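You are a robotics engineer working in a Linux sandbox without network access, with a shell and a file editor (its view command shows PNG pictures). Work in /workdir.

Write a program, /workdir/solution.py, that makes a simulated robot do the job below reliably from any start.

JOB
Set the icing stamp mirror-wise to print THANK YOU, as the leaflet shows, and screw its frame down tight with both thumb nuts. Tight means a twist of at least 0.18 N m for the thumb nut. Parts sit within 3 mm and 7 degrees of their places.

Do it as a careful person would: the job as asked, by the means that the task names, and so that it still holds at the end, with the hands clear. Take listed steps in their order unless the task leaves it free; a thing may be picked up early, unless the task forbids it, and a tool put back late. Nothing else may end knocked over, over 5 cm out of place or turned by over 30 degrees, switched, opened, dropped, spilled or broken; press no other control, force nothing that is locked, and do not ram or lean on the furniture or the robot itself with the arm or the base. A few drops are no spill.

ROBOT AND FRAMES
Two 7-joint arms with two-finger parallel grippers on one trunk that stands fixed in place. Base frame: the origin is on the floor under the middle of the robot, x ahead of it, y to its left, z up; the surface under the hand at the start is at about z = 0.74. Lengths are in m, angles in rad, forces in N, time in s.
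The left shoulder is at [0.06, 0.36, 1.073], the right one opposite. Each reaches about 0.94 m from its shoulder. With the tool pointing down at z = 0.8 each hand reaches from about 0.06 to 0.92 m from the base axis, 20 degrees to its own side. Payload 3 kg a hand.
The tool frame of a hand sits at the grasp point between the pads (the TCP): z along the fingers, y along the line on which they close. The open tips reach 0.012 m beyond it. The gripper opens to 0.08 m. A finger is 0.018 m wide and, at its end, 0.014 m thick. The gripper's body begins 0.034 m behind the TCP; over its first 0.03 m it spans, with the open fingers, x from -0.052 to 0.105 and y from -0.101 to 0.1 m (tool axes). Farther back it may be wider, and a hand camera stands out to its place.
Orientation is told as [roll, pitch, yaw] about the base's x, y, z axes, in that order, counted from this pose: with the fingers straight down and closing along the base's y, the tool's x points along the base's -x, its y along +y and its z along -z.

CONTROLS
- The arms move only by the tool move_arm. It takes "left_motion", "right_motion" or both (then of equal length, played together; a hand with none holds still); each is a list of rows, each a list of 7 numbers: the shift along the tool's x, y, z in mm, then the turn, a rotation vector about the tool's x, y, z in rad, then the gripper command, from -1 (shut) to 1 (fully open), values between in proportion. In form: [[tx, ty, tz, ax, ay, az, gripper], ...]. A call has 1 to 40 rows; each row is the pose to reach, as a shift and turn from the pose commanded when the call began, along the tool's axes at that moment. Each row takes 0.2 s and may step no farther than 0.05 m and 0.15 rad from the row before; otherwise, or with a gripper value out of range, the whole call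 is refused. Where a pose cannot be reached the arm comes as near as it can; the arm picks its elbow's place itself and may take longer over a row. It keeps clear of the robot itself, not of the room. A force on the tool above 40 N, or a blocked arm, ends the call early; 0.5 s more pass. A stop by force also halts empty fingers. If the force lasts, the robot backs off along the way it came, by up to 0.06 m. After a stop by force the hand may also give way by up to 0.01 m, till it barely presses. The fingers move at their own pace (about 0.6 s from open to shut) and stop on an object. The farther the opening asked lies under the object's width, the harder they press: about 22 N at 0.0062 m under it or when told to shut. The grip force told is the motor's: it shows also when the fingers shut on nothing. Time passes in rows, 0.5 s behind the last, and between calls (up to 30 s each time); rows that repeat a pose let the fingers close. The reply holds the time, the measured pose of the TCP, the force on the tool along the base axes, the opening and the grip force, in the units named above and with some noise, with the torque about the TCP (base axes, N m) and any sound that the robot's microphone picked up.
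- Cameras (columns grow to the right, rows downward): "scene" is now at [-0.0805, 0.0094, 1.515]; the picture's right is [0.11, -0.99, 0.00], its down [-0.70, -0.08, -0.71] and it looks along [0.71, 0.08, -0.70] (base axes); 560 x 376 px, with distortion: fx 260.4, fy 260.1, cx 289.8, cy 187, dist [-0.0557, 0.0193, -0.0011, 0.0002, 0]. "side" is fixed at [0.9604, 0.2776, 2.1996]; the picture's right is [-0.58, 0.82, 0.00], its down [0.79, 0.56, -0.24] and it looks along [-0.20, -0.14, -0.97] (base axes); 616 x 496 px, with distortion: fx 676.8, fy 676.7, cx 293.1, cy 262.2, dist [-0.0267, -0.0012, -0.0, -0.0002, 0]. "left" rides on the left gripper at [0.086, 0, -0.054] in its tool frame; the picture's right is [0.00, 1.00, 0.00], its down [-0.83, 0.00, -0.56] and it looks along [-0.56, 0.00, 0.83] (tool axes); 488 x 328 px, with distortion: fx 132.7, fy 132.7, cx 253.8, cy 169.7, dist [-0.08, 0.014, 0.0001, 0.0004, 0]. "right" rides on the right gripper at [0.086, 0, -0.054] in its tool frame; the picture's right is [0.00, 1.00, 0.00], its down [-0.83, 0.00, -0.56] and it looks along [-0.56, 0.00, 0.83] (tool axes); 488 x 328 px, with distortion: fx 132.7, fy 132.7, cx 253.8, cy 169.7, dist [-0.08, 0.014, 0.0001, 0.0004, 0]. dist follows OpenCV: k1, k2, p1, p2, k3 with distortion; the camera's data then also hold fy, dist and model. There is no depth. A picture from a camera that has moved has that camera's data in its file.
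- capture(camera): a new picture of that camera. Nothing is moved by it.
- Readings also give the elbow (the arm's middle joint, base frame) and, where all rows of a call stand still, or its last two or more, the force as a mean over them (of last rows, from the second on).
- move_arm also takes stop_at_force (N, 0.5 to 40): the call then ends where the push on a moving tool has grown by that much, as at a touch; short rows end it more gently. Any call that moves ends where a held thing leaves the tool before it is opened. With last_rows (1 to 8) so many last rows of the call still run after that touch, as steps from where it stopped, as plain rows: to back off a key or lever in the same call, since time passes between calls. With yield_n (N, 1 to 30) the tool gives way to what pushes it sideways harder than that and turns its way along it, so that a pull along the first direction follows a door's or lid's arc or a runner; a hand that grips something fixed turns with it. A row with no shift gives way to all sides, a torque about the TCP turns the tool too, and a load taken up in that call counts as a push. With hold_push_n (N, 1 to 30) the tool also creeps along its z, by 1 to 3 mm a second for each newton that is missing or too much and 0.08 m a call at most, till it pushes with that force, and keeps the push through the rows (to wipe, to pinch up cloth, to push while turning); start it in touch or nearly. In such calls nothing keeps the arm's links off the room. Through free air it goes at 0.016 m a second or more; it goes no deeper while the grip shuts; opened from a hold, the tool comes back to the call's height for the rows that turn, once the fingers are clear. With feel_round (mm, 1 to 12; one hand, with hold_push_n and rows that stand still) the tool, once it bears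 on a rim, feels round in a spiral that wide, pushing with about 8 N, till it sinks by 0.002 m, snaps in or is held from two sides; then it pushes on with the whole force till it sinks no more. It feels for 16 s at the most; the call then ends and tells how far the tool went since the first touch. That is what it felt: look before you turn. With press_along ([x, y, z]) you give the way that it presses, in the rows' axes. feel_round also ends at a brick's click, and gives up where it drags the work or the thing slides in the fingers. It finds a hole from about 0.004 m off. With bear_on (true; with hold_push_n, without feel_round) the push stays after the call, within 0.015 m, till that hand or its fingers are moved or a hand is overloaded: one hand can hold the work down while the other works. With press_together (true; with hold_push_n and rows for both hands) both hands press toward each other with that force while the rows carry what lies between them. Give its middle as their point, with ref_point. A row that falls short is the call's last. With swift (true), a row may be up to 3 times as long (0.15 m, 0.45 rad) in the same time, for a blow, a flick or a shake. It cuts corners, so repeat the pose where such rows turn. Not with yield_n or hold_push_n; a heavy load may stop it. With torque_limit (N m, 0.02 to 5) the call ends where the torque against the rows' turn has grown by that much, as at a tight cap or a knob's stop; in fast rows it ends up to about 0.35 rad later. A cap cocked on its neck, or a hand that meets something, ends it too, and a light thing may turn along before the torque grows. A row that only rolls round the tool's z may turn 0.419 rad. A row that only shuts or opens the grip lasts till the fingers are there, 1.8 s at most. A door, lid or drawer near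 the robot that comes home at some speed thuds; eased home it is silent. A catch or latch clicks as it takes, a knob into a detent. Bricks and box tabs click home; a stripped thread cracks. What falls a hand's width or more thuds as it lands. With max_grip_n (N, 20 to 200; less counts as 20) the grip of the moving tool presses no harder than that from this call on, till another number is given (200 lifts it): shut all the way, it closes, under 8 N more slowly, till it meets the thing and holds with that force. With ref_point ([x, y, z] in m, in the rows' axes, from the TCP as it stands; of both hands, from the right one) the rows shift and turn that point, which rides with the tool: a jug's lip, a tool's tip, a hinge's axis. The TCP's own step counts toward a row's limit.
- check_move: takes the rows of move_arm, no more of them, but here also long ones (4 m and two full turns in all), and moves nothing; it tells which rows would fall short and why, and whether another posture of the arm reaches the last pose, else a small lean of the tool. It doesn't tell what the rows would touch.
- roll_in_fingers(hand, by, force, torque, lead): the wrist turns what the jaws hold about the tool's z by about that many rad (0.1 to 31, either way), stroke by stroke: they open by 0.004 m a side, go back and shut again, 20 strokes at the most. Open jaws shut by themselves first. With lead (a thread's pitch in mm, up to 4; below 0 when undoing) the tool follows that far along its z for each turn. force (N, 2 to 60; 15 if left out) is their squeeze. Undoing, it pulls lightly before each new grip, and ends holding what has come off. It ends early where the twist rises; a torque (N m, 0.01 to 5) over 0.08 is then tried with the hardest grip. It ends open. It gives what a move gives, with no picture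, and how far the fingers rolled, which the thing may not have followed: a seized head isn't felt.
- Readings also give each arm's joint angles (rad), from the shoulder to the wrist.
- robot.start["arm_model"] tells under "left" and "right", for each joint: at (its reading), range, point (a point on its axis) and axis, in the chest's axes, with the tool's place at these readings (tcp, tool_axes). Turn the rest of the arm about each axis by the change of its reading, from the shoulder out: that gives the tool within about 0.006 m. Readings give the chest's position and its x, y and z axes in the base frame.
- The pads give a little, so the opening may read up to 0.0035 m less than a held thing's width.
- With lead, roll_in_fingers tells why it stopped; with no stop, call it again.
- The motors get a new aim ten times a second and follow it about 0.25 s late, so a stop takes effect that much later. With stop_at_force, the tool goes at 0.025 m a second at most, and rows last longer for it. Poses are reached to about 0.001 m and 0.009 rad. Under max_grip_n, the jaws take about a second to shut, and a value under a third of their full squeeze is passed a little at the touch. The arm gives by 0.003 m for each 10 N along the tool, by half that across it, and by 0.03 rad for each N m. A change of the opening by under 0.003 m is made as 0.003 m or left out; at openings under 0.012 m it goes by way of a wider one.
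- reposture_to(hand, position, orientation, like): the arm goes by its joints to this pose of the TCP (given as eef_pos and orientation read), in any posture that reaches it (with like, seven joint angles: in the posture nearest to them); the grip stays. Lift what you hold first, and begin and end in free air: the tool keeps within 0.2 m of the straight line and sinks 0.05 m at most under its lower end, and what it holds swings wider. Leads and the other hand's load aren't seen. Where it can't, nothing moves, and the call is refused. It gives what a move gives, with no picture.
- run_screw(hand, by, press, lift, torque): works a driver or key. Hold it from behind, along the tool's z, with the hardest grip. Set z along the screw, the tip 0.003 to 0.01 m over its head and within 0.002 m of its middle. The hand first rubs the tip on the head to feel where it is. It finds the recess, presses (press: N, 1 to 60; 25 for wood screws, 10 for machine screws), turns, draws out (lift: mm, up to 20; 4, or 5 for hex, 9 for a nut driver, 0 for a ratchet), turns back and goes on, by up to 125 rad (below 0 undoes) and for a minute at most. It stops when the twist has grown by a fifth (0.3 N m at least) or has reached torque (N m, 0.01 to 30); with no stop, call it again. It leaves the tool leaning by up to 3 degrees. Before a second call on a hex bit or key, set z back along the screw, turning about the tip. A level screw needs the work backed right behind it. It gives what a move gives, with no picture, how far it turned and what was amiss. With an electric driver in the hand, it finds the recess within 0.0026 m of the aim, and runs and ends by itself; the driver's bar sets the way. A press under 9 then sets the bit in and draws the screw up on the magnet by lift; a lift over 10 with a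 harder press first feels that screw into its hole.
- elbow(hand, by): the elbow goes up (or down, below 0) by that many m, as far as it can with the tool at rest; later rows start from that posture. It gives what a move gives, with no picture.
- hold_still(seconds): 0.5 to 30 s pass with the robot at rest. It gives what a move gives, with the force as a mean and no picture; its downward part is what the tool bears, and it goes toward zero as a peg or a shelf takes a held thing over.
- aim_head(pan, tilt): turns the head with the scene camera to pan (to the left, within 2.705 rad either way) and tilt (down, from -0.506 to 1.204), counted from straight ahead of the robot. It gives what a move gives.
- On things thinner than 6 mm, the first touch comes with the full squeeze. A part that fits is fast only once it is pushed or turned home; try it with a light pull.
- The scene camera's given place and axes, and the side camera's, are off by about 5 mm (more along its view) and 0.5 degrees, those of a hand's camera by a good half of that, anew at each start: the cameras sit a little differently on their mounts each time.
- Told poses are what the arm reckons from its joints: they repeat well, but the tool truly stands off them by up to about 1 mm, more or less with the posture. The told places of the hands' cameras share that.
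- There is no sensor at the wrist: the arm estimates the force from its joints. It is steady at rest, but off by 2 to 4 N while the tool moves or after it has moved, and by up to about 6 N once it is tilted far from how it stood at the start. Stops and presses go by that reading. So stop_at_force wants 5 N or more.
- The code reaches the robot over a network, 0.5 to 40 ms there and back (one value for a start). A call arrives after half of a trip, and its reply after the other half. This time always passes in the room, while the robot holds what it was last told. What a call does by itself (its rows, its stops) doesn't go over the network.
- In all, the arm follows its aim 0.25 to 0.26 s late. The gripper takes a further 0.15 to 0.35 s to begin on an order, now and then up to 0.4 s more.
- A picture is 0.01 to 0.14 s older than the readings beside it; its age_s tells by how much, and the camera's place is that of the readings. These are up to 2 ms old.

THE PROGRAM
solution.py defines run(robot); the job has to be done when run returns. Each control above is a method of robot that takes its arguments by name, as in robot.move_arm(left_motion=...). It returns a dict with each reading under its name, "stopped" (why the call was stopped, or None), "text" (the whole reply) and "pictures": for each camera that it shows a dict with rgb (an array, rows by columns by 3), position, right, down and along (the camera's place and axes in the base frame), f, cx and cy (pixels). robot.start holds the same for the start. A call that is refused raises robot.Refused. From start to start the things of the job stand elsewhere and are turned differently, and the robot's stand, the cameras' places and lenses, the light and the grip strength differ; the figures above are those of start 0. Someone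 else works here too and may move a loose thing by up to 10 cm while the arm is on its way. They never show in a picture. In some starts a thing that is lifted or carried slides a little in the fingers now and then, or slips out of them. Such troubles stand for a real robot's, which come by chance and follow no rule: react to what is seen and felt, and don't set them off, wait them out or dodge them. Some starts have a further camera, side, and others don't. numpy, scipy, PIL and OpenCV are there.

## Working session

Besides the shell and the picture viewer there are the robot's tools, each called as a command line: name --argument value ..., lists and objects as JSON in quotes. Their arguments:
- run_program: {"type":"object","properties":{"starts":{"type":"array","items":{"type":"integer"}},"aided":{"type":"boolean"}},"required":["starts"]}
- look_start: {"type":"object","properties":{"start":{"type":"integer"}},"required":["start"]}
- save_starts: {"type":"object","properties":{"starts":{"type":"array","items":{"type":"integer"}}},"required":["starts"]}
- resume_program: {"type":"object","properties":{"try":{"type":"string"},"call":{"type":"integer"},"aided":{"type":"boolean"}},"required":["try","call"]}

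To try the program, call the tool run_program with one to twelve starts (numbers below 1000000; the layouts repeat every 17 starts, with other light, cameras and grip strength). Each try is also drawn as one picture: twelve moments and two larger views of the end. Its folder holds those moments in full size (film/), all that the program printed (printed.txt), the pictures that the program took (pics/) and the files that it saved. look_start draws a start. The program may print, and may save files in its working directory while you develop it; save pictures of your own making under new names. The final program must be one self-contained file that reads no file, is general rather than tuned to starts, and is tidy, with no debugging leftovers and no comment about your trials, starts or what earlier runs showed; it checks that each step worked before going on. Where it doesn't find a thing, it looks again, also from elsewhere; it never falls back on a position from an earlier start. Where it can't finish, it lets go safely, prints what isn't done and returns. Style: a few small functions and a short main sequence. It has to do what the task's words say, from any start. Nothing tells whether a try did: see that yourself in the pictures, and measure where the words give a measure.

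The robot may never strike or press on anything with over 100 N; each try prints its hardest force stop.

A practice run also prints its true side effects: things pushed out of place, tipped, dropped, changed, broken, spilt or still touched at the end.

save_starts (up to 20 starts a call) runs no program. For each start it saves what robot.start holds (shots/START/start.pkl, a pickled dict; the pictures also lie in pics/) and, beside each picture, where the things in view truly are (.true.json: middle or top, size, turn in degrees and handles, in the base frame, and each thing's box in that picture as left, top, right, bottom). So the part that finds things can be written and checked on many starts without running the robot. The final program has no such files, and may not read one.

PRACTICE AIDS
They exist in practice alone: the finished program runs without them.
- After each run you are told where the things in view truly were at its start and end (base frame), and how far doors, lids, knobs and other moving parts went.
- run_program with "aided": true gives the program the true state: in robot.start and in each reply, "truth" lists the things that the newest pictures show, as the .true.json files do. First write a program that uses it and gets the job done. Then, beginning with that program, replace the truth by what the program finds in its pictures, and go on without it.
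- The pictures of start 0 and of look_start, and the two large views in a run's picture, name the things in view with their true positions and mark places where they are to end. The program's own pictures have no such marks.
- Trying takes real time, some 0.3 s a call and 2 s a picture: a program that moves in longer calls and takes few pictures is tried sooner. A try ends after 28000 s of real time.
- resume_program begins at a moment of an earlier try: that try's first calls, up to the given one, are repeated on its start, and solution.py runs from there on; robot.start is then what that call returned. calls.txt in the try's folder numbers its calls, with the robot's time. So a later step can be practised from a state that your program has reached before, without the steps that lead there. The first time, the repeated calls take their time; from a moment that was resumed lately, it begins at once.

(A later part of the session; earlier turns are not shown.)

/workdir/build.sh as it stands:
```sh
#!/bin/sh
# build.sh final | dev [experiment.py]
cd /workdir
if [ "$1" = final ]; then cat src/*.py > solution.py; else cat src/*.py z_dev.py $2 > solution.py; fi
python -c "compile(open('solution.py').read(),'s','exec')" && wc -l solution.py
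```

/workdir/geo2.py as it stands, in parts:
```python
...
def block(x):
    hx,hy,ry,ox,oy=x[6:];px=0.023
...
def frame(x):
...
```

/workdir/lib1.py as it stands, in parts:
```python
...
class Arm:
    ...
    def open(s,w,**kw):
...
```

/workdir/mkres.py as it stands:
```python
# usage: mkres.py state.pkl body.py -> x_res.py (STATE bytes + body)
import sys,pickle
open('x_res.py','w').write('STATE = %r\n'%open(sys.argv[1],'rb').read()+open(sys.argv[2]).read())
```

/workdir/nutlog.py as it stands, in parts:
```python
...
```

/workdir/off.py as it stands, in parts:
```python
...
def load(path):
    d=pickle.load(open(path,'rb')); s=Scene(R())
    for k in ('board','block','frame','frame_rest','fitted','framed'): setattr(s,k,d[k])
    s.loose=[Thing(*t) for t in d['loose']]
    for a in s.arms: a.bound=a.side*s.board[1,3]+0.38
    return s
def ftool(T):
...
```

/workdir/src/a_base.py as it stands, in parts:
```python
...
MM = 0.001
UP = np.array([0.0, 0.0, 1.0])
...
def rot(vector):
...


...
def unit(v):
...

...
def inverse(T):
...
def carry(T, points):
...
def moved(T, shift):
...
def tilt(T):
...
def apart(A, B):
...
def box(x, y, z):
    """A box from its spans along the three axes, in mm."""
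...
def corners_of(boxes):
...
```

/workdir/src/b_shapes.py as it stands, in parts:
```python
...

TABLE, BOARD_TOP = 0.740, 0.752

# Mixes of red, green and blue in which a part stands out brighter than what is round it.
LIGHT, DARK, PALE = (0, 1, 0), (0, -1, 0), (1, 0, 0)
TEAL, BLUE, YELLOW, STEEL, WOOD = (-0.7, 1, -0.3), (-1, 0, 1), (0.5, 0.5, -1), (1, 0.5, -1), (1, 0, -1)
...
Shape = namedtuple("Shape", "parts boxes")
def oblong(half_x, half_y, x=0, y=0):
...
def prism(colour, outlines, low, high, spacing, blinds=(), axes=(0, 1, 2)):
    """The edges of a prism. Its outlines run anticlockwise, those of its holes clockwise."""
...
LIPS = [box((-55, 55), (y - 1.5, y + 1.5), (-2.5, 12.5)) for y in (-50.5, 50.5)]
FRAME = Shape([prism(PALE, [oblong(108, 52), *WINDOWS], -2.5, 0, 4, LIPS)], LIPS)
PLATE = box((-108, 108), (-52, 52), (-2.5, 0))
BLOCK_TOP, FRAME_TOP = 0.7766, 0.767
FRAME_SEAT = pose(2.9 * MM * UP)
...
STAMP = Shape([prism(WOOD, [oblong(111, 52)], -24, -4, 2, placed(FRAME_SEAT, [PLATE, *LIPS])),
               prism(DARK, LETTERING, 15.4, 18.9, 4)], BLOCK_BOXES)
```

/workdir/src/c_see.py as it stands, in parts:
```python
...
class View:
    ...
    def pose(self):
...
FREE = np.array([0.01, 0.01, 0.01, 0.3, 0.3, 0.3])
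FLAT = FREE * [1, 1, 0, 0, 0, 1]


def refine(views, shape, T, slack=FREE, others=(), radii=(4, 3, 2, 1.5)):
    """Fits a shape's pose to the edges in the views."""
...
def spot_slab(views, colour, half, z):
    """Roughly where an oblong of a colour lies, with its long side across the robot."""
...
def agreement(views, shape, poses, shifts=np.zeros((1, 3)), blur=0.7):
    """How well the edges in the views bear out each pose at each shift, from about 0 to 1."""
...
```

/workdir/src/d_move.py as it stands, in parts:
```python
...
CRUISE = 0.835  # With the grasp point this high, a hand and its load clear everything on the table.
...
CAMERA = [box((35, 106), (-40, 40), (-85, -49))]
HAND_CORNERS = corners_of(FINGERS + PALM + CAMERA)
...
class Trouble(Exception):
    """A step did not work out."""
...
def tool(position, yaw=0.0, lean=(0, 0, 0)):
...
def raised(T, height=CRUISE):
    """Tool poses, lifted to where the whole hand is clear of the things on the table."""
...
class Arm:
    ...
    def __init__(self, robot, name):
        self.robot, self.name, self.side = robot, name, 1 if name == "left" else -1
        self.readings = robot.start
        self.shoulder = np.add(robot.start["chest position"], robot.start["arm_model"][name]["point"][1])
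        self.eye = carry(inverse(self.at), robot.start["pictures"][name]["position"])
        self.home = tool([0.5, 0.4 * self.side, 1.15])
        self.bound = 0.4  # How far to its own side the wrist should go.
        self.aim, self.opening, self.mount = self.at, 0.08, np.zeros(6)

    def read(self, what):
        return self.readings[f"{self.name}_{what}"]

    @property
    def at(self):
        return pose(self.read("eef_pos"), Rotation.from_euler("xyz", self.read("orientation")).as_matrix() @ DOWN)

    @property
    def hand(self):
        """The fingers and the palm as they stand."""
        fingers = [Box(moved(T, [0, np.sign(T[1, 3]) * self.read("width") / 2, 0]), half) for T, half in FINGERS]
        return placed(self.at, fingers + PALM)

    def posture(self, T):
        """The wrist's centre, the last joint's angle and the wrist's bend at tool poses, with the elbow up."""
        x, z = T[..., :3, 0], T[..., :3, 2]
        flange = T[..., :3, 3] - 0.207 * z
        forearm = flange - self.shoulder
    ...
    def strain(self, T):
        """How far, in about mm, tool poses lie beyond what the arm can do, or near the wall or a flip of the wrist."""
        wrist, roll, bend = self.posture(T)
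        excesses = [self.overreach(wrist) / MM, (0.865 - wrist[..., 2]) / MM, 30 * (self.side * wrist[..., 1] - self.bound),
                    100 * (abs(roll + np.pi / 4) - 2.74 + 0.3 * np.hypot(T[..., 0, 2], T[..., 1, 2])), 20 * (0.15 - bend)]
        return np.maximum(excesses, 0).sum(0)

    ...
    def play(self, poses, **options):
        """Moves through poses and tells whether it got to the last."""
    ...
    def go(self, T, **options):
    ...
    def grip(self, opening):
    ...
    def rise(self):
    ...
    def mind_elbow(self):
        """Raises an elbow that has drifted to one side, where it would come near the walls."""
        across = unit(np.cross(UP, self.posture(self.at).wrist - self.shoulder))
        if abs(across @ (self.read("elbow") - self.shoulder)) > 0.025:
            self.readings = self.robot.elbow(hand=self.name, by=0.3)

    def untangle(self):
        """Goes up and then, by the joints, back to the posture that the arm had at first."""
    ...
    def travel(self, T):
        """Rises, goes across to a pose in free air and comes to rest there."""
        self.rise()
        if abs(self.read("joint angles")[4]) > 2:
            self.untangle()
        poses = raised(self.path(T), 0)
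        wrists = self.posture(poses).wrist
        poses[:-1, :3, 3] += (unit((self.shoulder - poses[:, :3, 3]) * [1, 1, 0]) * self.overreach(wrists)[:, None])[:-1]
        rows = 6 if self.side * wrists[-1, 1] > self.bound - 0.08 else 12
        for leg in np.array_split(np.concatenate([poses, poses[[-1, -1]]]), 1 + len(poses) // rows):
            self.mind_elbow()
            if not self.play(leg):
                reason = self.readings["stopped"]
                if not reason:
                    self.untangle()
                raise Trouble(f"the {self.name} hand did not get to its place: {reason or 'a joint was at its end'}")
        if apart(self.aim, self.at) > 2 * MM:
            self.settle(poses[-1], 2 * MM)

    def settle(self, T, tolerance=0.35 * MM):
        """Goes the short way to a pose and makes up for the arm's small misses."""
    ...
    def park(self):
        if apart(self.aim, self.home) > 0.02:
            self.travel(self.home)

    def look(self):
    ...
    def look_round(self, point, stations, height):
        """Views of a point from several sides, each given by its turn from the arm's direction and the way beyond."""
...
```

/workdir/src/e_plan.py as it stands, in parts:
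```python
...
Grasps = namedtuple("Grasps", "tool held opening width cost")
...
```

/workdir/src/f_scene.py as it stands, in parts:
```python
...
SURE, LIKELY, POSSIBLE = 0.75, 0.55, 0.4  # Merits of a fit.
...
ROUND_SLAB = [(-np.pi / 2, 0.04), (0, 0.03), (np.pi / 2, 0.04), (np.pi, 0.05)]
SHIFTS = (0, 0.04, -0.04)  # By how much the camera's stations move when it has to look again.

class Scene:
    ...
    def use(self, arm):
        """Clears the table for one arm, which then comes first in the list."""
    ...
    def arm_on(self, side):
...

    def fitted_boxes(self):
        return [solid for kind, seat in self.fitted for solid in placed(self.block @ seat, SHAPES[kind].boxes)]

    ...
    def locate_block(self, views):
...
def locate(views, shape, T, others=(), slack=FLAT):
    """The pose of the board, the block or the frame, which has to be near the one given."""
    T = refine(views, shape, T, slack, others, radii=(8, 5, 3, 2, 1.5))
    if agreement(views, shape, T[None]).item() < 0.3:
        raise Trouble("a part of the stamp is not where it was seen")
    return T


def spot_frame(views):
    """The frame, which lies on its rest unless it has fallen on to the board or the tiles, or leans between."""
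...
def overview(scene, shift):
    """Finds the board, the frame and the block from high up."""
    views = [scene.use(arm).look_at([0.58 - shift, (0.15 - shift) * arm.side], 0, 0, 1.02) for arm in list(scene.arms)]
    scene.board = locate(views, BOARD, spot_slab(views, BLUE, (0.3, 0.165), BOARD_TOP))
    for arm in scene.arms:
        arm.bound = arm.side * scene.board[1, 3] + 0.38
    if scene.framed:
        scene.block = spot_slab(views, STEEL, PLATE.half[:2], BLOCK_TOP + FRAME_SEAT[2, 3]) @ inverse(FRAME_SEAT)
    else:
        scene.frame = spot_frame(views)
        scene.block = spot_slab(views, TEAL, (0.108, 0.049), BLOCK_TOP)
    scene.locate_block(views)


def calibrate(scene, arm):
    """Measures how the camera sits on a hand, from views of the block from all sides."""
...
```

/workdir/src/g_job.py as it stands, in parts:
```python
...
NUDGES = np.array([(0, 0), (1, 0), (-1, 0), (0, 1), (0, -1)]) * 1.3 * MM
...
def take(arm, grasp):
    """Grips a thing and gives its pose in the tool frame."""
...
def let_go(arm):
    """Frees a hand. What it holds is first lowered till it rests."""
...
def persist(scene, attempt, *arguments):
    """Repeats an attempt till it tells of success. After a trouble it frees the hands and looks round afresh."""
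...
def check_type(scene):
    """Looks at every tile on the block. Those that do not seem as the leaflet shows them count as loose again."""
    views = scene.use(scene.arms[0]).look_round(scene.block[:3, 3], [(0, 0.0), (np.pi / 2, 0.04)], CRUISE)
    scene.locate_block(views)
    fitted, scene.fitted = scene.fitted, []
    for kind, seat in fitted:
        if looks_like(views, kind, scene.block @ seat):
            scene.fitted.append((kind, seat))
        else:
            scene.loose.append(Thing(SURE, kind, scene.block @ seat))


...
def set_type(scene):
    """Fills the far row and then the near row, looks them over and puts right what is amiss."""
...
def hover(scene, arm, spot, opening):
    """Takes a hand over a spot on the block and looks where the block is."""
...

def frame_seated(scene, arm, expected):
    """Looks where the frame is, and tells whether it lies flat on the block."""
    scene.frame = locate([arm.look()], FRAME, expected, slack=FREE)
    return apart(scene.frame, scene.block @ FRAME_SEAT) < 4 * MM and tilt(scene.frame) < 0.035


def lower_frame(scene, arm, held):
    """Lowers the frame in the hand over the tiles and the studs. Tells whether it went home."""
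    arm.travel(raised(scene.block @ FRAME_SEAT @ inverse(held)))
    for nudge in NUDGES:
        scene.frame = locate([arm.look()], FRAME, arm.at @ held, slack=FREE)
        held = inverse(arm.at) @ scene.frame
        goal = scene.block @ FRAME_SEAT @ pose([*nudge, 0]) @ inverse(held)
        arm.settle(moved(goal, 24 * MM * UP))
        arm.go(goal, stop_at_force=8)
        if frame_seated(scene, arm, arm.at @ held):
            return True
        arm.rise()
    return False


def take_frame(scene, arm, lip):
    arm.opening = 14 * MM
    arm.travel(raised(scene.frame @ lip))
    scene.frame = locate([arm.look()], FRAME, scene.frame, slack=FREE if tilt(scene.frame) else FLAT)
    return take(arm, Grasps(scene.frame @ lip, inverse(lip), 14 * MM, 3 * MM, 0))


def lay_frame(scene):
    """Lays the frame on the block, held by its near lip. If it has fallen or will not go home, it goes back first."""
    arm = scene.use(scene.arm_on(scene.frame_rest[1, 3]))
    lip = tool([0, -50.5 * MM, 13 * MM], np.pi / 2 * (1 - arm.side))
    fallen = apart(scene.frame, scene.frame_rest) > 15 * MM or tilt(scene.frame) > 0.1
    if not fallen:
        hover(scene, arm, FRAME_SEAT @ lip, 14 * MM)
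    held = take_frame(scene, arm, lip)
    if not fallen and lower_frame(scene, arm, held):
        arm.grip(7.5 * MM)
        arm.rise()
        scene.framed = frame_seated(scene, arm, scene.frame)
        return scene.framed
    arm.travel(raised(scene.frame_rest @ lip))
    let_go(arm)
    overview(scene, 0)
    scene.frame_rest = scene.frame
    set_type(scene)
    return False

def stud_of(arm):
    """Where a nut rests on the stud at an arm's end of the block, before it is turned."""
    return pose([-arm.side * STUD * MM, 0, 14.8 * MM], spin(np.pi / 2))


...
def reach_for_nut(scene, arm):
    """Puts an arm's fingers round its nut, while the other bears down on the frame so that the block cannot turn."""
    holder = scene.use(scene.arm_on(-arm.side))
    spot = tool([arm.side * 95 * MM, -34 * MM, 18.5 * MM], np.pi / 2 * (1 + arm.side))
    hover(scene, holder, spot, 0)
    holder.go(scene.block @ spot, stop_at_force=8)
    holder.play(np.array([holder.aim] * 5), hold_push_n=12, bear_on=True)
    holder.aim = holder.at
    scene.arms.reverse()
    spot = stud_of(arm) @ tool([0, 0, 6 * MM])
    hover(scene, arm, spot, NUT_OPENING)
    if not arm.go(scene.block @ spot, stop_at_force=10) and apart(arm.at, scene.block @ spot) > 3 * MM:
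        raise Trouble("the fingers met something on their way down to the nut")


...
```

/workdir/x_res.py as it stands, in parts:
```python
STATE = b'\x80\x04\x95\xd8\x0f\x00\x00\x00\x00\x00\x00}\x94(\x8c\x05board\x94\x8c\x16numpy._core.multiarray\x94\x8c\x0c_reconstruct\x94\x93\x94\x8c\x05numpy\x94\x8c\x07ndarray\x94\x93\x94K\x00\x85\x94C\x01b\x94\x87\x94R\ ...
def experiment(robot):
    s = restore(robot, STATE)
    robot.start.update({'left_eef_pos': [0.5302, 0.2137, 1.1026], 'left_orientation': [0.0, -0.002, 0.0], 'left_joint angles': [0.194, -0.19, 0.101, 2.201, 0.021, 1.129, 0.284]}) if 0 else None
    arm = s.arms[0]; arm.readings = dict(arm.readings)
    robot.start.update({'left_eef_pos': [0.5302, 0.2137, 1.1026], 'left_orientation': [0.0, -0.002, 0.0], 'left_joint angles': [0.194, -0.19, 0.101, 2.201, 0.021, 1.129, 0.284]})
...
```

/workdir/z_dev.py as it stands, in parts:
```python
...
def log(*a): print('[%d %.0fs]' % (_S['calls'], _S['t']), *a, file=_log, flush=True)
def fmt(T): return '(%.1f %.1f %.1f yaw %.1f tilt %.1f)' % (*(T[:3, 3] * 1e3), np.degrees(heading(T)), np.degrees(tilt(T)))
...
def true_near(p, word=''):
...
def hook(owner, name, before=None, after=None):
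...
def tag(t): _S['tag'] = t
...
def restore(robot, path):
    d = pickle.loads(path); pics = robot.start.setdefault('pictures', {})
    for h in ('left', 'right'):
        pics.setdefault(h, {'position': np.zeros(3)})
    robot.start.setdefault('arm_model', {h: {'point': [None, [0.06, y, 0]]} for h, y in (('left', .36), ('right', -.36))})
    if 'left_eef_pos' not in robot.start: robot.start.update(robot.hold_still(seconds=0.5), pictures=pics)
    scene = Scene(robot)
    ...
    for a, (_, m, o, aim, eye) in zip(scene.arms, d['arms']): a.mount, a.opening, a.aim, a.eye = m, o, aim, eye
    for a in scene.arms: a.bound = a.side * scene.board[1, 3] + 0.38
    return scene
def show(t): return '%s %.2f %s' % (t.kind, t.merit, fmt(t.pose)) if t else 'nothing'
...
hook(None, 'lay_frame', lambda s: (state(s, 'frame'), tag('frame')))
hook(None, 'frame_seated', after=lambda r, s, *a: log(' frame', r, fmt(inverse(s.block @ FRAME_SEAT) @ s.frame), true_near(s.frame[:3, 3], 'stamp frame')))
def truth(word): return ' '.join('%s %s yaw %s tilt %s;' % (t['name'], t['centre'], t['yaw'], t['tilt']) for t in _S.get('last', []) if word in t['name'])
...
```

```bash
cd /workdir && grep -n "bound\|\.home" src/*.py z_dev.py off.py | cut -c1-170 && python - <<'E'
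def sub(path, a, b):
    s=open(path).read(); assert s.count(a)==1, (path,a); open(path,'w').write(s.replace(a,b))
sub('src/d_move.py','''        self.home = tool([0.5, 0.4 * self.side, 1.15])
        self.bound = 0.4  # How far to its own side the wrist should go.
''','''        self.room = 0.54 if name == "left" else 0.7  # How far the room is free to its side, at the least.
''')
sub('src/d_move.py','30 * (self.side * wrist[..., 1] - self.bound),','30 * (self.side * wrist[..., 1] + 0.215 - self.room),')
sub('src/d_move.py','''        rows = 6 if self.side * wrists[-1, 1] > self.bound - 0.08 else 12
        for leg in np.array_split(np.concatenate([poses, poses[[-1, -1]]]), 1 + len(poses) // rows):
            self.mind_elbow()
            if not self.play(leg):
                reason = self.readings["stopped"]
                if not reason:
                    self.untangle()
                raise Trouble(f"the {self.name} hand did not get to its place: {reason or 'a joint was at its end'}")
        if apart(self.aim, self.at) > 2 * MM:
            self.settle(poses[-1], 2 * MM)
''','''        goal = poses[-1]
        while len(poses):
            leg, poses = np.split(poses, [self.mind_elbow()])
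            if not self.play(leg if len(poses) else np.array([*leg, goal, goal])):
                reason = self.readings["stopped"]
                if not reason:
                    self.untangle()
                raise Trouble(f"the {self.name} hand did not get to its place: {reason or 'a joint was at its end'}")
        if apart(self.aim, self.at) > 2 * MM:
            self.settle(goal, 2 * MM)
''')
sub('src/d_move.py','''        """Raises an elbow that has drifted to one side, where it would come near the walls."""
        across = unit(np.cross(UP, self.posture(self.at).wrist - self.shoulder))
        if abs(across @ (self.read("elbow") - self.shoulder)) > 0.025:
            self.readings = self.robot.elbow(hand=self.name, by=0.3)
''','''        """Raises an elbow that has drifted to one side. Tells for how many rows it will then keep off the wall."""
        across = unit(np.cross(UP, self.posture(self.at).wrist - self.shoulder))
        if abs(across @ (self.read("elbow") - self.shoulder)) > 0.025:
            self.readings = self.robot.elbow(hand=self.name, by=0.3)
        return int(np.clip((self.room - 0.12 - self.side * self.read("elbow")[1]) / 0.013, 3, 12))
''')
sub('src/d_move.py','''        if apart(self.aim, self.home) > 0.02:
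            self.travel(self.home)
''','''        home = tool([0.5, self.side * min(self.room - 0.25, 0.4), 1.15])
        if apart(self.aim, home) > 0.02:
            self.travel(home)
''')
sub('src/f_scene.py','''    for arm in scene.arms:
        arm.bound = arm.side * scene.board[1, 3] + 0.38
''','''    scene.arm_on(1).room = scene.board[1, 3] + WALL
''')
sub('src/b_shapes.py','TABLE, BOARD_TOP = 0.740, 0.752\n','TABLE, BOARD_TOP = 0.740, 0.752\nWALL = 0.595  # From the middle of the board to the wall on its left, at the least.\n')
sub('z_dev.py',"    for a in scene.arms: a.bound = a.side * scene.board[1, 3] + 0.38\n","    scene.arm_on(1).room = scene.board[1, 3] + WALL\n")
sub('off.py',"    for a in s.arms: a.bound=a.side*s.board[1,3]+0.38\n","    s.arm_on(1).room = s.board[1, 3] + WALL\n")
E
grep -h "door lever middle" -o runs/*/printed.txt | head -1; python - <<'E'
import json,glob
for s in sorted(glob.glob('/workdir/shots/*'),key=lambda p:int(p.split('/')[-1])):
    T={}
    for f in glob.glob(s+'/**/*.true.json',recursive=True):
        d=json.load(open(f))
        L=d if isinstance(d,list) else d.get('things',d)
        for t in L:
            if isinstance(t,dict): T[t['name']]=t
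    print(s[-2:],[(k,T[k].get('centre'),T[k].get('yaw')) for k in T if 'door' in k or 'board' in k])
E
```

```text
src/d_move.py:49:        self.home = tool([0.5, 0.4 * self.side, 1.15])
src/d_move.py:50:        self.bound = 0.4  # How far to its own side the wrist should go.
src/d_move.py:88:        excesses = [self.overreach(wrist) / MM, (0.865 - wrist[..., 2]) / MM, 30 * (self.side * wrist[..., 1] - self.bound),
src/d_move.py:156:        rows = 6 if self.side * wrists[-1, 1] > self.bound - 0.08 else 12
src/d_move.py:176:        if apart(self.aim, self.home) > 0.02:
src/d_move.py:177:            self.travel(self.home)
src/f_scene.py:96:        arm.bound = arm.side * scene.board[1, 3] + 0.38
z_dev.py:69:    for a in scene.arms: a.bound = a.side * scene.board[1, 3] + 0.38
off.py:13:    for a in s.arms: a.bound=a.side*s.board[1,3]+0.38
/0 [('blue prep board', [0.709, 0.113, 0.746], -87.0)]
/1 [('blue prep board', [0.705, -0.055, 0.746], -90.0)]
/2 [('blue prep board', [0.7, 0.109, 0.746], -88.0)]
/3 [('blue prep board', [0.705, 0.045, 0.746], -90.0)]
/4 [('blue prep board', [0.703, -0.004, 0.746], -89.0)]
/5 [('blue prep board', [0.703, 0.013, 0.746], -88.0)]
/6 [('blue prep board', [0.702, -0.02, 0.746], -88.0)]
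/7 [('blue prep board', [0.698, 0.103, 0.746], -90.0)]
/8 [('blue prep board', [0.703, 0.056, 0.746], -91.0)]
/9 [('blue prep board', [0.69, 0.096, 0.746], -90.0)]
10 [('blue prep board', [0.703, 0.014, 0.746], -92.0)]
11 [('blue prep board', [0.71, 0.091, 0.746], -91.0)]
12 [('blue prep board', [0.71, 0.008, 0.746], -90.0)]
13 [('blue prep board', [0.698, 0.1, 0.746], -90.0)]
14 [('blue prep board', [0.719, 0.106, 0.746], -91.0)]
15 [('blue prep board', [0.697, 0.007, 0.746], -89.0)]
16 [('blue prep board', [0.707, -0.05, 0.746], -92.0)]
```

```bash
cd /workdir && python - <<'E'
def sub(path, a, b):
    s=open(path).read(); assert s.count(a)==1, (path,a); open(path,'w').write(s.replace(a,b))
sub('src/b_shapes.py','WALL = 0.595','WALL = 0.575')
sub('src/d_move.py','self.room = 0.54','self.room = 0.52')
sub('src/d_move.py','+ 0.215 - self.room','+ 0.2 - self.room')
sub('src/d_move.py','self.room - 0.12 -','self.room - 0.11 -')
sub('src/d_move.py','self.room - 0.25','self.room - 0.23')
sub('src/b_shapes.py','''PLATE = box(''','''RIM = Shape([prism(PALE, [oblong(108, 52)], -2.5, 0, 4, LIPS)], LIPS)
PLATE = box(''')
sub('src/c_see.py','''FLAT = FREE * [1, 1, 0, 0, 0, 1]
''','''FLAT = FREE * [1, 1, 0, 0, 0, 1]
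PINCHED = FREE * [1, 0, 1, 0.1, 1, 0]
COARSE_TO_FINE = (8, 5, 3, 2, 1.5)
''')
s=open('src/f_scene.py').read().replace('radii=(8, 5, 3, 2, 1.5)','radii=COARSE_TO_FINE'); open('src/f_scene.py','w').write(s)
sub('src/f_scene.py','''    if scene.framed:
        scene.block = spot_slab(views, STEEL, PLATE.half[:2], BLOCK_TOP + FRAME_SEAT[2, 3]) @ inverse(FRAME_SEAT)
    else:
        scene.frame = spot_frame(views)
        scene.block = spot_slab(views, TEAL, (0.108, 0.049), BLOCK_TOP)
    scene.locate_block(views)
''','''    if scene.framed:
        scene.block = spot_slab(views, STEEL, PLATE.half[:2], BLOCK_TOP + FRAME_SEAT[2, 3]) @ inverse(FRAME_SEAT)
    else:
        scene.frame = spot_frame(views)
        if scene.covered:
            return
        scene.block = spot_slab(views, TEAL, (0.108, 0.049), BLOCK_TOP)
    scene.locate_block(views)
''')
sub('src/f_scene.py','''    def fitted_boxes(self):
''','''    @property
    def covered(self):
        """Whether the frame hides the block."""
        return self.block is not None and apart(self.frame, self.block) < 0.06

    def fitted_boxes(self):
''')
g=open('src/g_job.py').read()
a=g.index('def frame_seated('); b=g.index('def stud_of(')
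g=g[:a]+'''def lower_frame(scene, arm, held):
    """Lowers the frame in the hand over the tiles and the studs. Tells whether it went home."""
    arm.travel(raised(scene.block @ FRAME_SEAT @ inverse(held)))
    for nudge in NUDGES:
        held = inverse(arm.at) @ locate([arm.look()], FRAME, arm.at @ held, slack=PINCHED)
        goal = scene.block @ FRAME_SEAT @ pose([*nudge, 0]) @ inverse(held)
        arm.settle(moved(goal, 24 * MM * UP))
        arm.go(goal, stop_at_force=8)
        scene.frame = refine([arm.look()], FRAME, arm.at @ held, FREE, scene.fitted_boxes(), COARSE_TO_FINE)
        if arm.at[2, 3] < goal[2, 3] + 3.5 * MM and tilt(scene.frame) < 0.06:
            return True
        arm.rise()
    return False


def check_frame(scene, arm):
    """Looks from two sides whether the frame lies flat on the block."""
    views = arm.look_round(scene.block[:3, 3], OVER_BLOCK, CRUISE)
    scene.block = refine(views, STAMP, scene.block, FLAT, radii=COARSE_TO_FINE)
    seat = scene.block @ FRAME_SEAT
    rim = refine(views, RIM, seat, FREE, scene.fitted_boxes(), COARSE_TO_FINE)
    scene.framed = agreement(views, RIM, rim[None]).item() > POSSIBLE and apart(rim, seat) < 4 * MM and tilt(rim) < 0.04
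    if scene.framed:
        scene.frame = seat
    return scene.framed


def take_frame(scene, arm, lip):
    arm.opening = 14 * MM
    arm.travel(raised(scene.frame @ lip))
    scene.frame = locate([arm.look()], FRAME, scene.frame, slack=FREE if tilt(scene.frame) else FLAT)
    return take(arm, Grasps(scene.frame @ lip, inverse(lip), 14 * MM, 3 * MM, 0))


def lay_frame(scene):
    """Lays the frame on the block, held by its near lip. If it has fallen or will not go home, it goes back first."""
    arm = scene.use(scene.arm_on(scene.frame_rest[1, 3]))
    if scene.covered and check_frame(scene, arm):
        return True
    lip = tool([0, -50.5 * MM, 13 * MM], np.pi / 2 * (1 - arm.side))
    fallen = apart(scene.frame, scene.frame_rest) > 15 * MM or tilt(scene.frame) > 0.1
    if not fallen:
        hover(scene, arm, FRAME_SEAT @ lip, 14 * MM)
    held = take_frame(scene, arm, lip)
    if not fallen and lower_frame(scene, arm, held):
        arm.grip(7.5 * MM)
        arm.rise()
        if not check_frame(scene, arm):
            raise Trouble("the frame does not lie flat on the block")
        return True
    arm.travel(raised(scene.frame_rest @ lip))
    let_go(arm)
    overview(scene, 0)
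    scene.frame_rest = scene.frame
    set_type(scene)
    return False


'''+g[b:]
open('src/g_job.py','w').write(g)
sub('src/g_job.py','look_round(scene.block[:3, 3], [(0, 0.0), (np.pi / 2, 0.04)], CRUISE)','look_round(scene.block[:3, 3], OVER_BLOCK, CRUISE)')
sub('src/f_scene.py','SHIFTS = (0,','OVER_BLOCK = [(0, 0), (np.pi / 2, 0.04)]\nSHIFTS = (0,')
sub('src/g_job.py','''    spot = tool([arm.side * 95 * MM, -34 * MM, 18.5 * MM], np.pi / 2 * (1 + arm.side))
    hover(scene, holder, spot, 0)
    holder.go(scene.block @ spot, stop_at_force=8)
    holder.play(np.array([holder.aim] * 5), hold_push_n=12, bear_on=True)
''','''    spot = tool([arm.side * 93 * MM, -34 * MM, 21 * MM], np.pi / 2 * (1 + arm.side))
    hover(scene, holder, spot, 0)
    leaning_away = scene.block @ spot @ pose(rotation=rot([0, -0.35, 0]))
    holder.go(raised(leaning_away))
    holder.go(leaning_away, stop_at_force=8)
    holder.play(np.array([holder.aim] * 5), hold_push_n=12, press_along=(-holder.aim[2, :3]).tolist(), bear_on=True)
''')
sub('z_dev.py',"hook(None, 'frame_seated', after=lambda r, s, *a: log(' frame', r, fmt(inverse(s.block @ FRAME_SEAT) @ s.frame), true_near(s.frame[:3, 3], 'stamp frame')))",
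"""for _n in ('check_frame', 'lower_frame'): hook(None, _n, (lambda n: lambda *a: tag('frame'))(_n), (lambda n: lambda r, s, *a: log(' ' + n, r, fmt(inverse(s.block @ FRAME_SEAT) @ s.frame), true_near(s.frame[:3, 3], 'stamp frame')))(_n))
hook(None, 'refine', after=lambda r, v, shape, T, *a, **k: shape is RIM and log('  rim %.2f' % agreement(v, RIM, r[None]).item(), fmt(inverse(T) @ r)))
hook(None, 'reach_for_nut', after=lambda r, s, arm: log(' holder', [arm.readings[('left' if arm.side < 0 else 'right') + k] for k in ('_eef_pos', '_contact_force', '_orientation', '_elbow')], fmt(s.block)))""")
E
python lint.py; cat > t19.py <<'E'
from off import *
s=load('runs/033_start48/state_620.pkl')
for arm in s.arms:
    holder=s.arm_on(-arm.side)
    spot = tool([arm.side * 93 * MM, -34 * MM, 21 * MM], np.pi / 2 * (1 + arm.side))
    for a in (0,-0.35):
        T=s.block@spot@pose(rotation=rot([0,a,0]))
        print(holder.name,a,T[:3,3],holder.posture(T).wrist, holder.strain(T), 'lowest',carry(T,HAND_CORNERS)[:,2].min(), carry(T,corners_of(CAMERA))[:,2].min())
E
python t19.py
```

```text
unused ['run']
longest 138 lines 1497
right 0 [0.74 0.01 0.8 ] [ 0.66 -0.04  1.  ] 0.0 lowest 0.7852999999999999 0.8465999999999998
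right -0.35 [0.74 0.01 0.8 ] [ 0.65 -0.08  0.99] 0.0 lowest 0.7827881864611503 0.8072820953392436
left 0 [0.74 0.19 0.8 ] [0.66 0.21 1.  ] 0.0 lowest 0.7852999999999999 0.8465999999999998
left -0.35 [0.74 0.19 0.8 ] [0.66 0.25 1.  ] 0.0 lowest 0.7827881864611503 0.8072820953392436
```

```bash
cd /workdir && sed -i 's/rot(\[0, -0.35, 0\])/rot([0, -0.45, 0])/' src/g_job.py && cat > x10.py <<'E'
def experiment(robot):
    s = restore(robot, STATE)
    left, right = s.arm_on(1), s.arm_on(-1)
    for st in [(lay_frame,), (screw_on, left), (screw_on, right), (tighten, left), (tighten, right)]:
        persist(s, *st)
    for arm in s.arms: let_go(arm); arm.park()
E
python mkres.py runs/033_start48/state_620.pkl x10.py && ./build.sh dev x_res.py
```

```text
1622 solution.py
```

resume_program --try "033_start48" --call 620 --aided true

```text
start 48: the program ran to its end; ended at 1696 s after 318 calls; force stops 0; side effects: none; picture: runs/035_start48/film.png
truly, at the start (base frame, m): stamp block middle [0.779, 0.104, 0.771], turned -91.0 degrees; letter t tile middle [0.838, 0.395, 0.764], turned 72.0 degrees; letter h tile middle [0.873, 0.178, 0.764], turned -74.0 degrees; letter a tile middle [0.802, -0.127, 0.764], turned 114.0 degrees; letter n tile middle [0.623, 0.311, 0.764], turned -174.0 degrees; letter k tile middle [0.863, 0.232, 0.764], turned 26.0 degrees; heart tile middle [0.852, -0.09, 0.764], turned 94.0 degrees; letter y tile middle [0.751, -0.088, 0.764], turned 177.0 degrees; letter o tile middle [0.786, 0.273, 0.764], turned 40.0 degrees; letter u tile middle [0.695, -0.206, 0.758], turned 28.0 degrees; heart tile middle [0.573, 0.368, 0.764], turned 21.0 degrees; stamp frame middle [0.624, 0.108, 0.771], turned -91.0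 degrees; thumb nut middle [0.552, 0.256, 0.753], turned -57.0 degrees; thumb nut middle [0.683, -0.083, 0.757], turned -71.0 degrees; frame rest middle [0.624, 0.108, 0.758], turned -91.0 degrees; blue prep board middle [0.719, 0.106, 0.746], turned -91.0 degrees
truly, at the end (base frame, m): stamp block middle [0.782, 0.092, 0.771], turned -96.0 degrees; letter t tile middle [0.799, 0.044, 0.784], turned -96.0 degrees; letter h tile middle [0.802, 0.067, 0.784], turned -96.0 degrees; letter a tile middle [0.804, 0.09, 0.784], turned -96.0 degrees; letter n tile middle [0.806, 0.112, 0.784], turned 84.0 degrees; letter k tile middle [0.809, 0.135, 0.784], turned -96.0 degrees; heart tile middle [0.765, 0.14, 0.784], turned -96.0 degrees; letter y tile middle [0.758, 0.072, 0.784], turned -96.0 degrees; letter o tile middle [0.76, 0.094, 0.784], turned -96.0 degrees; letter u tile middle [0.763, 0.117, 0.784], turned -96.0 degrees; heart tile middle [0.755, 0.049, 0.784], turned -96.0 degrees; stamp frame middle [0.782, 0.093, 0.784], turned -96.0 degrees; thumb nut middle [0.792, 0.186, 0.785], turned 142.0 degrees; thumb nut middle [0.772, -0.001, 0.785], turned -117.0 degrees; door lever middle [0.389, 0.722, 1.021], turned to -0.0 degrees (shut 0.0, open 40.0)
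truly, parts that move: door lever turns from 0 (shut) to 40 (open) degrees: -0 at the start, -0 to -0 on the way, -0 at the end
grip 28.8 elbow 0.413 troubles 0
```

```bash
cd /workdir; head -22 runs/035_start48/log.txt | cut -c1-200; grep -n "holder\|leant\|  roll \|push" runs/035_start48/log.txt | cut -c1-260; python nutlog.py runs/035_start48
```

```text
[0 0s] STATE frame
[2 934s]   locate BLOCK 1 0.55 moved [-0.52 -0.43  0.  ] -0.05
[4 936s]   locate FRAME 1 0.92 moved [0.69 1.72 0.  ] -0.05
[4 936s]  take left (573.5 110.0 780.0 yaw -91.5 lean 0) open 14 cost 0.0
[9 942s]  held [ 0.78 50.5  12.6 ] width 0.0028 27.8
[12 945s]   in hand stamp frame [ 0.   50.42  8.3 ] yaw -92.0 tilt 0 w 0.0028
[12 945s]   locate FRAME 1 0.68 moved [-0.03 -0.7   0.67] -0.00
[17 950s]   go True (721.0 98.2 790.6 yaw -91.9 lean 0) err [ 0.52 -0.    1.22] F [1.6, 0.5, 1.5]
[18 950s]   in hand letter o tile [ 0.76 28.32  8.4 ] yaw -92.0 tilt 0 w 0.0028
[18 950s]  lower_frame True (-0.1 -0.5 1.7 yaw -0.5 tilt 1.4) TRUE stamp frame d=[0.8 0.2 2.8] yaw -92.0 tilt 1
[25 959s]   rim 0.65 (0.4 -0.5 1.4 yaw -0.2 tilt 0.7)
[25 959s]  check_frame True (0.0 0.0 0.0 yaw 0.0 tilt 0.0) TRUE stamp frame d=[-1.6 -0.5  4.5] yaw -92.0 tilt 0
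[25 959s] STATE screw_onleft
[28 963s]   locate STAMP 1 0.80 moved [-0.46 -0.29  0.  ] 0.08
[28 963s]    true (774.1 96.2 776.6 yaw -91.9 tilt 0.0) [(-92.0, [0.774, 0.097, 0.771]), (-57.0, [0.552, 0.256, 0.753]), (-71.0, [0.683, -0.083, 0.757])]
[28 963s]  gap left inf thumb nut [0.552, 0.256, 0.753] yaw -57.0 tilt 48; thumb nut [0.683, -0.083, 0.757] yaw -71.0 tilt 0;
[28 963s] STATE bring nut
[36 974s] examine left nut -> nut 0.85 (551.6 255.4 752.6 yaw 10.6 tilt 51.9) TRUE thumb nut d=[0.4 0.6 0.4] yaw -57.0 tilt 48
[36 974s]  fitting cost 1056.2
[36 974s]  regrasp cost 18.3 right (609.7 279.7 769.9 yaw 45.0 lean -16)
[42 985s]  take right (545.3 255.7 762.8 yaw 177.0 lean 32) open 46 cost 4.9
[49 999s]  held [-0.34  0.   11.59] width 0.0256 27.6
42:[101 1079s]  holder [[0.7384, 0.0032, 0.7937], [-4.8, -2.2, 12.7], [-0.004, -0.447, 1.545], [0.3669, -0.2971, 1.164]] (773.8 94.7 776.6 yaw -91.8 tilt 0.0)
46:[108 1146s]  roll False (776.3 190.1 794.8 yaw 139.4 lean 0) 0.0414 [0.11, 0.11, -0.1] [[0.7387, 0.0033, 0.7936], [-3.0, -1.1, 12.3], [-0.005, -0.447, 1.545]]
50:[115 1221s]  roll False (776.7 189.1 796.6 yaw 139.5 lean 1) 0.0408 [0.05, 0.25, -0.13] [[0.7387, 0.0031, 0.7937], [-3.0, -1.4, 12.5], [-0.005, -0.447, 1.545]]
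54:[122 1287s]  roll True (775.9 188.8 798.7 yaw -132.7 lean 0) 0.0412 [-0.07, 0.12, -0.13] [[0.7387, 0.0032, 0.7937], [-2.2, -1.2, 12.1], [-0.005, -0.447, 1.547]]
80:[186 1377s]  holder [[0.7442, 0.1892, 0.794], [-0.4, 2.1, 12.1], [0.002, -0.45, -1.607], [0.3508, 0.335, 1.2191]] (774.6 95.6 776.6 yaw -91.4 tilt 0.0)
84:[193 1443s]  roll False (771.4 0.8 797.2 yaw -81.1 lean -1) 0.0408 [0.1, 0.01, 0.03] [[0.7448, 0.1892, 0.7939], [1.4, -0.4, 11.8], [0.003, -0.45, -1.607]]
88:[199 1512s]  roll False (772.0 0.8 796.5 yaw -70.9 lean 0) 0.0412 [0.08, -0.19, -0.08] [[0.7448, 0.1894, 0.7939], [1.8, 0.8, 12.4], [0.003, -0.45, -1.607]]
92:[204 1553s]  roll True (771.2 0.3 797.5 yaw 89.7 lean -0) 0.0404 [0.07, -0.15, 0.01] [[0.7447, 0.1892, 0.7939], [1.9, 0.3, 12.4], [0.003, -0.45, -1.607]]
104:[221 1579s]  holder [[0.739, 0.0039, 0.7938], [-2.7, -0.6, 10.8], [-0.007, -0.454, 1.541], [0.368, -0.2998, 1.1619]] (774.9 94.9 776.6 yaw -92.0 tilt 0.0)
136:[274 1645s]  holder [[0.7587, 0.188, 0.7938], [-1.7, 1.6, 12.4], [0.005, -0.445, -1.679], [0.3619, 0.3621, 1.1979]] (783.0 92.2 776.6 yaw -95.5 tilt 0.0)
runs/035_start48 
 screw_on left: gapinf 269 R19.548 226 R19.548 246 R9.32T 244 gap-2.2 
 screw_on right: gapinf 16 R17.104 116 R16.93 223 R4.608T 350 gap-1.8 
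 tighten left: 244 s9 244 s11 241 s10 W0.21T 240 s10 241 s12 239 s12 W0.35T 239 gap-1.8 
 tighten right: 350 s7 348 s7 345 s7 W0.21T 344 s8 343 s8 342 s20 W0.35T 339 gap-1.5
```

```bash
cd /workdir && ./build.sh dev
```

```text
1615 solution.py
```

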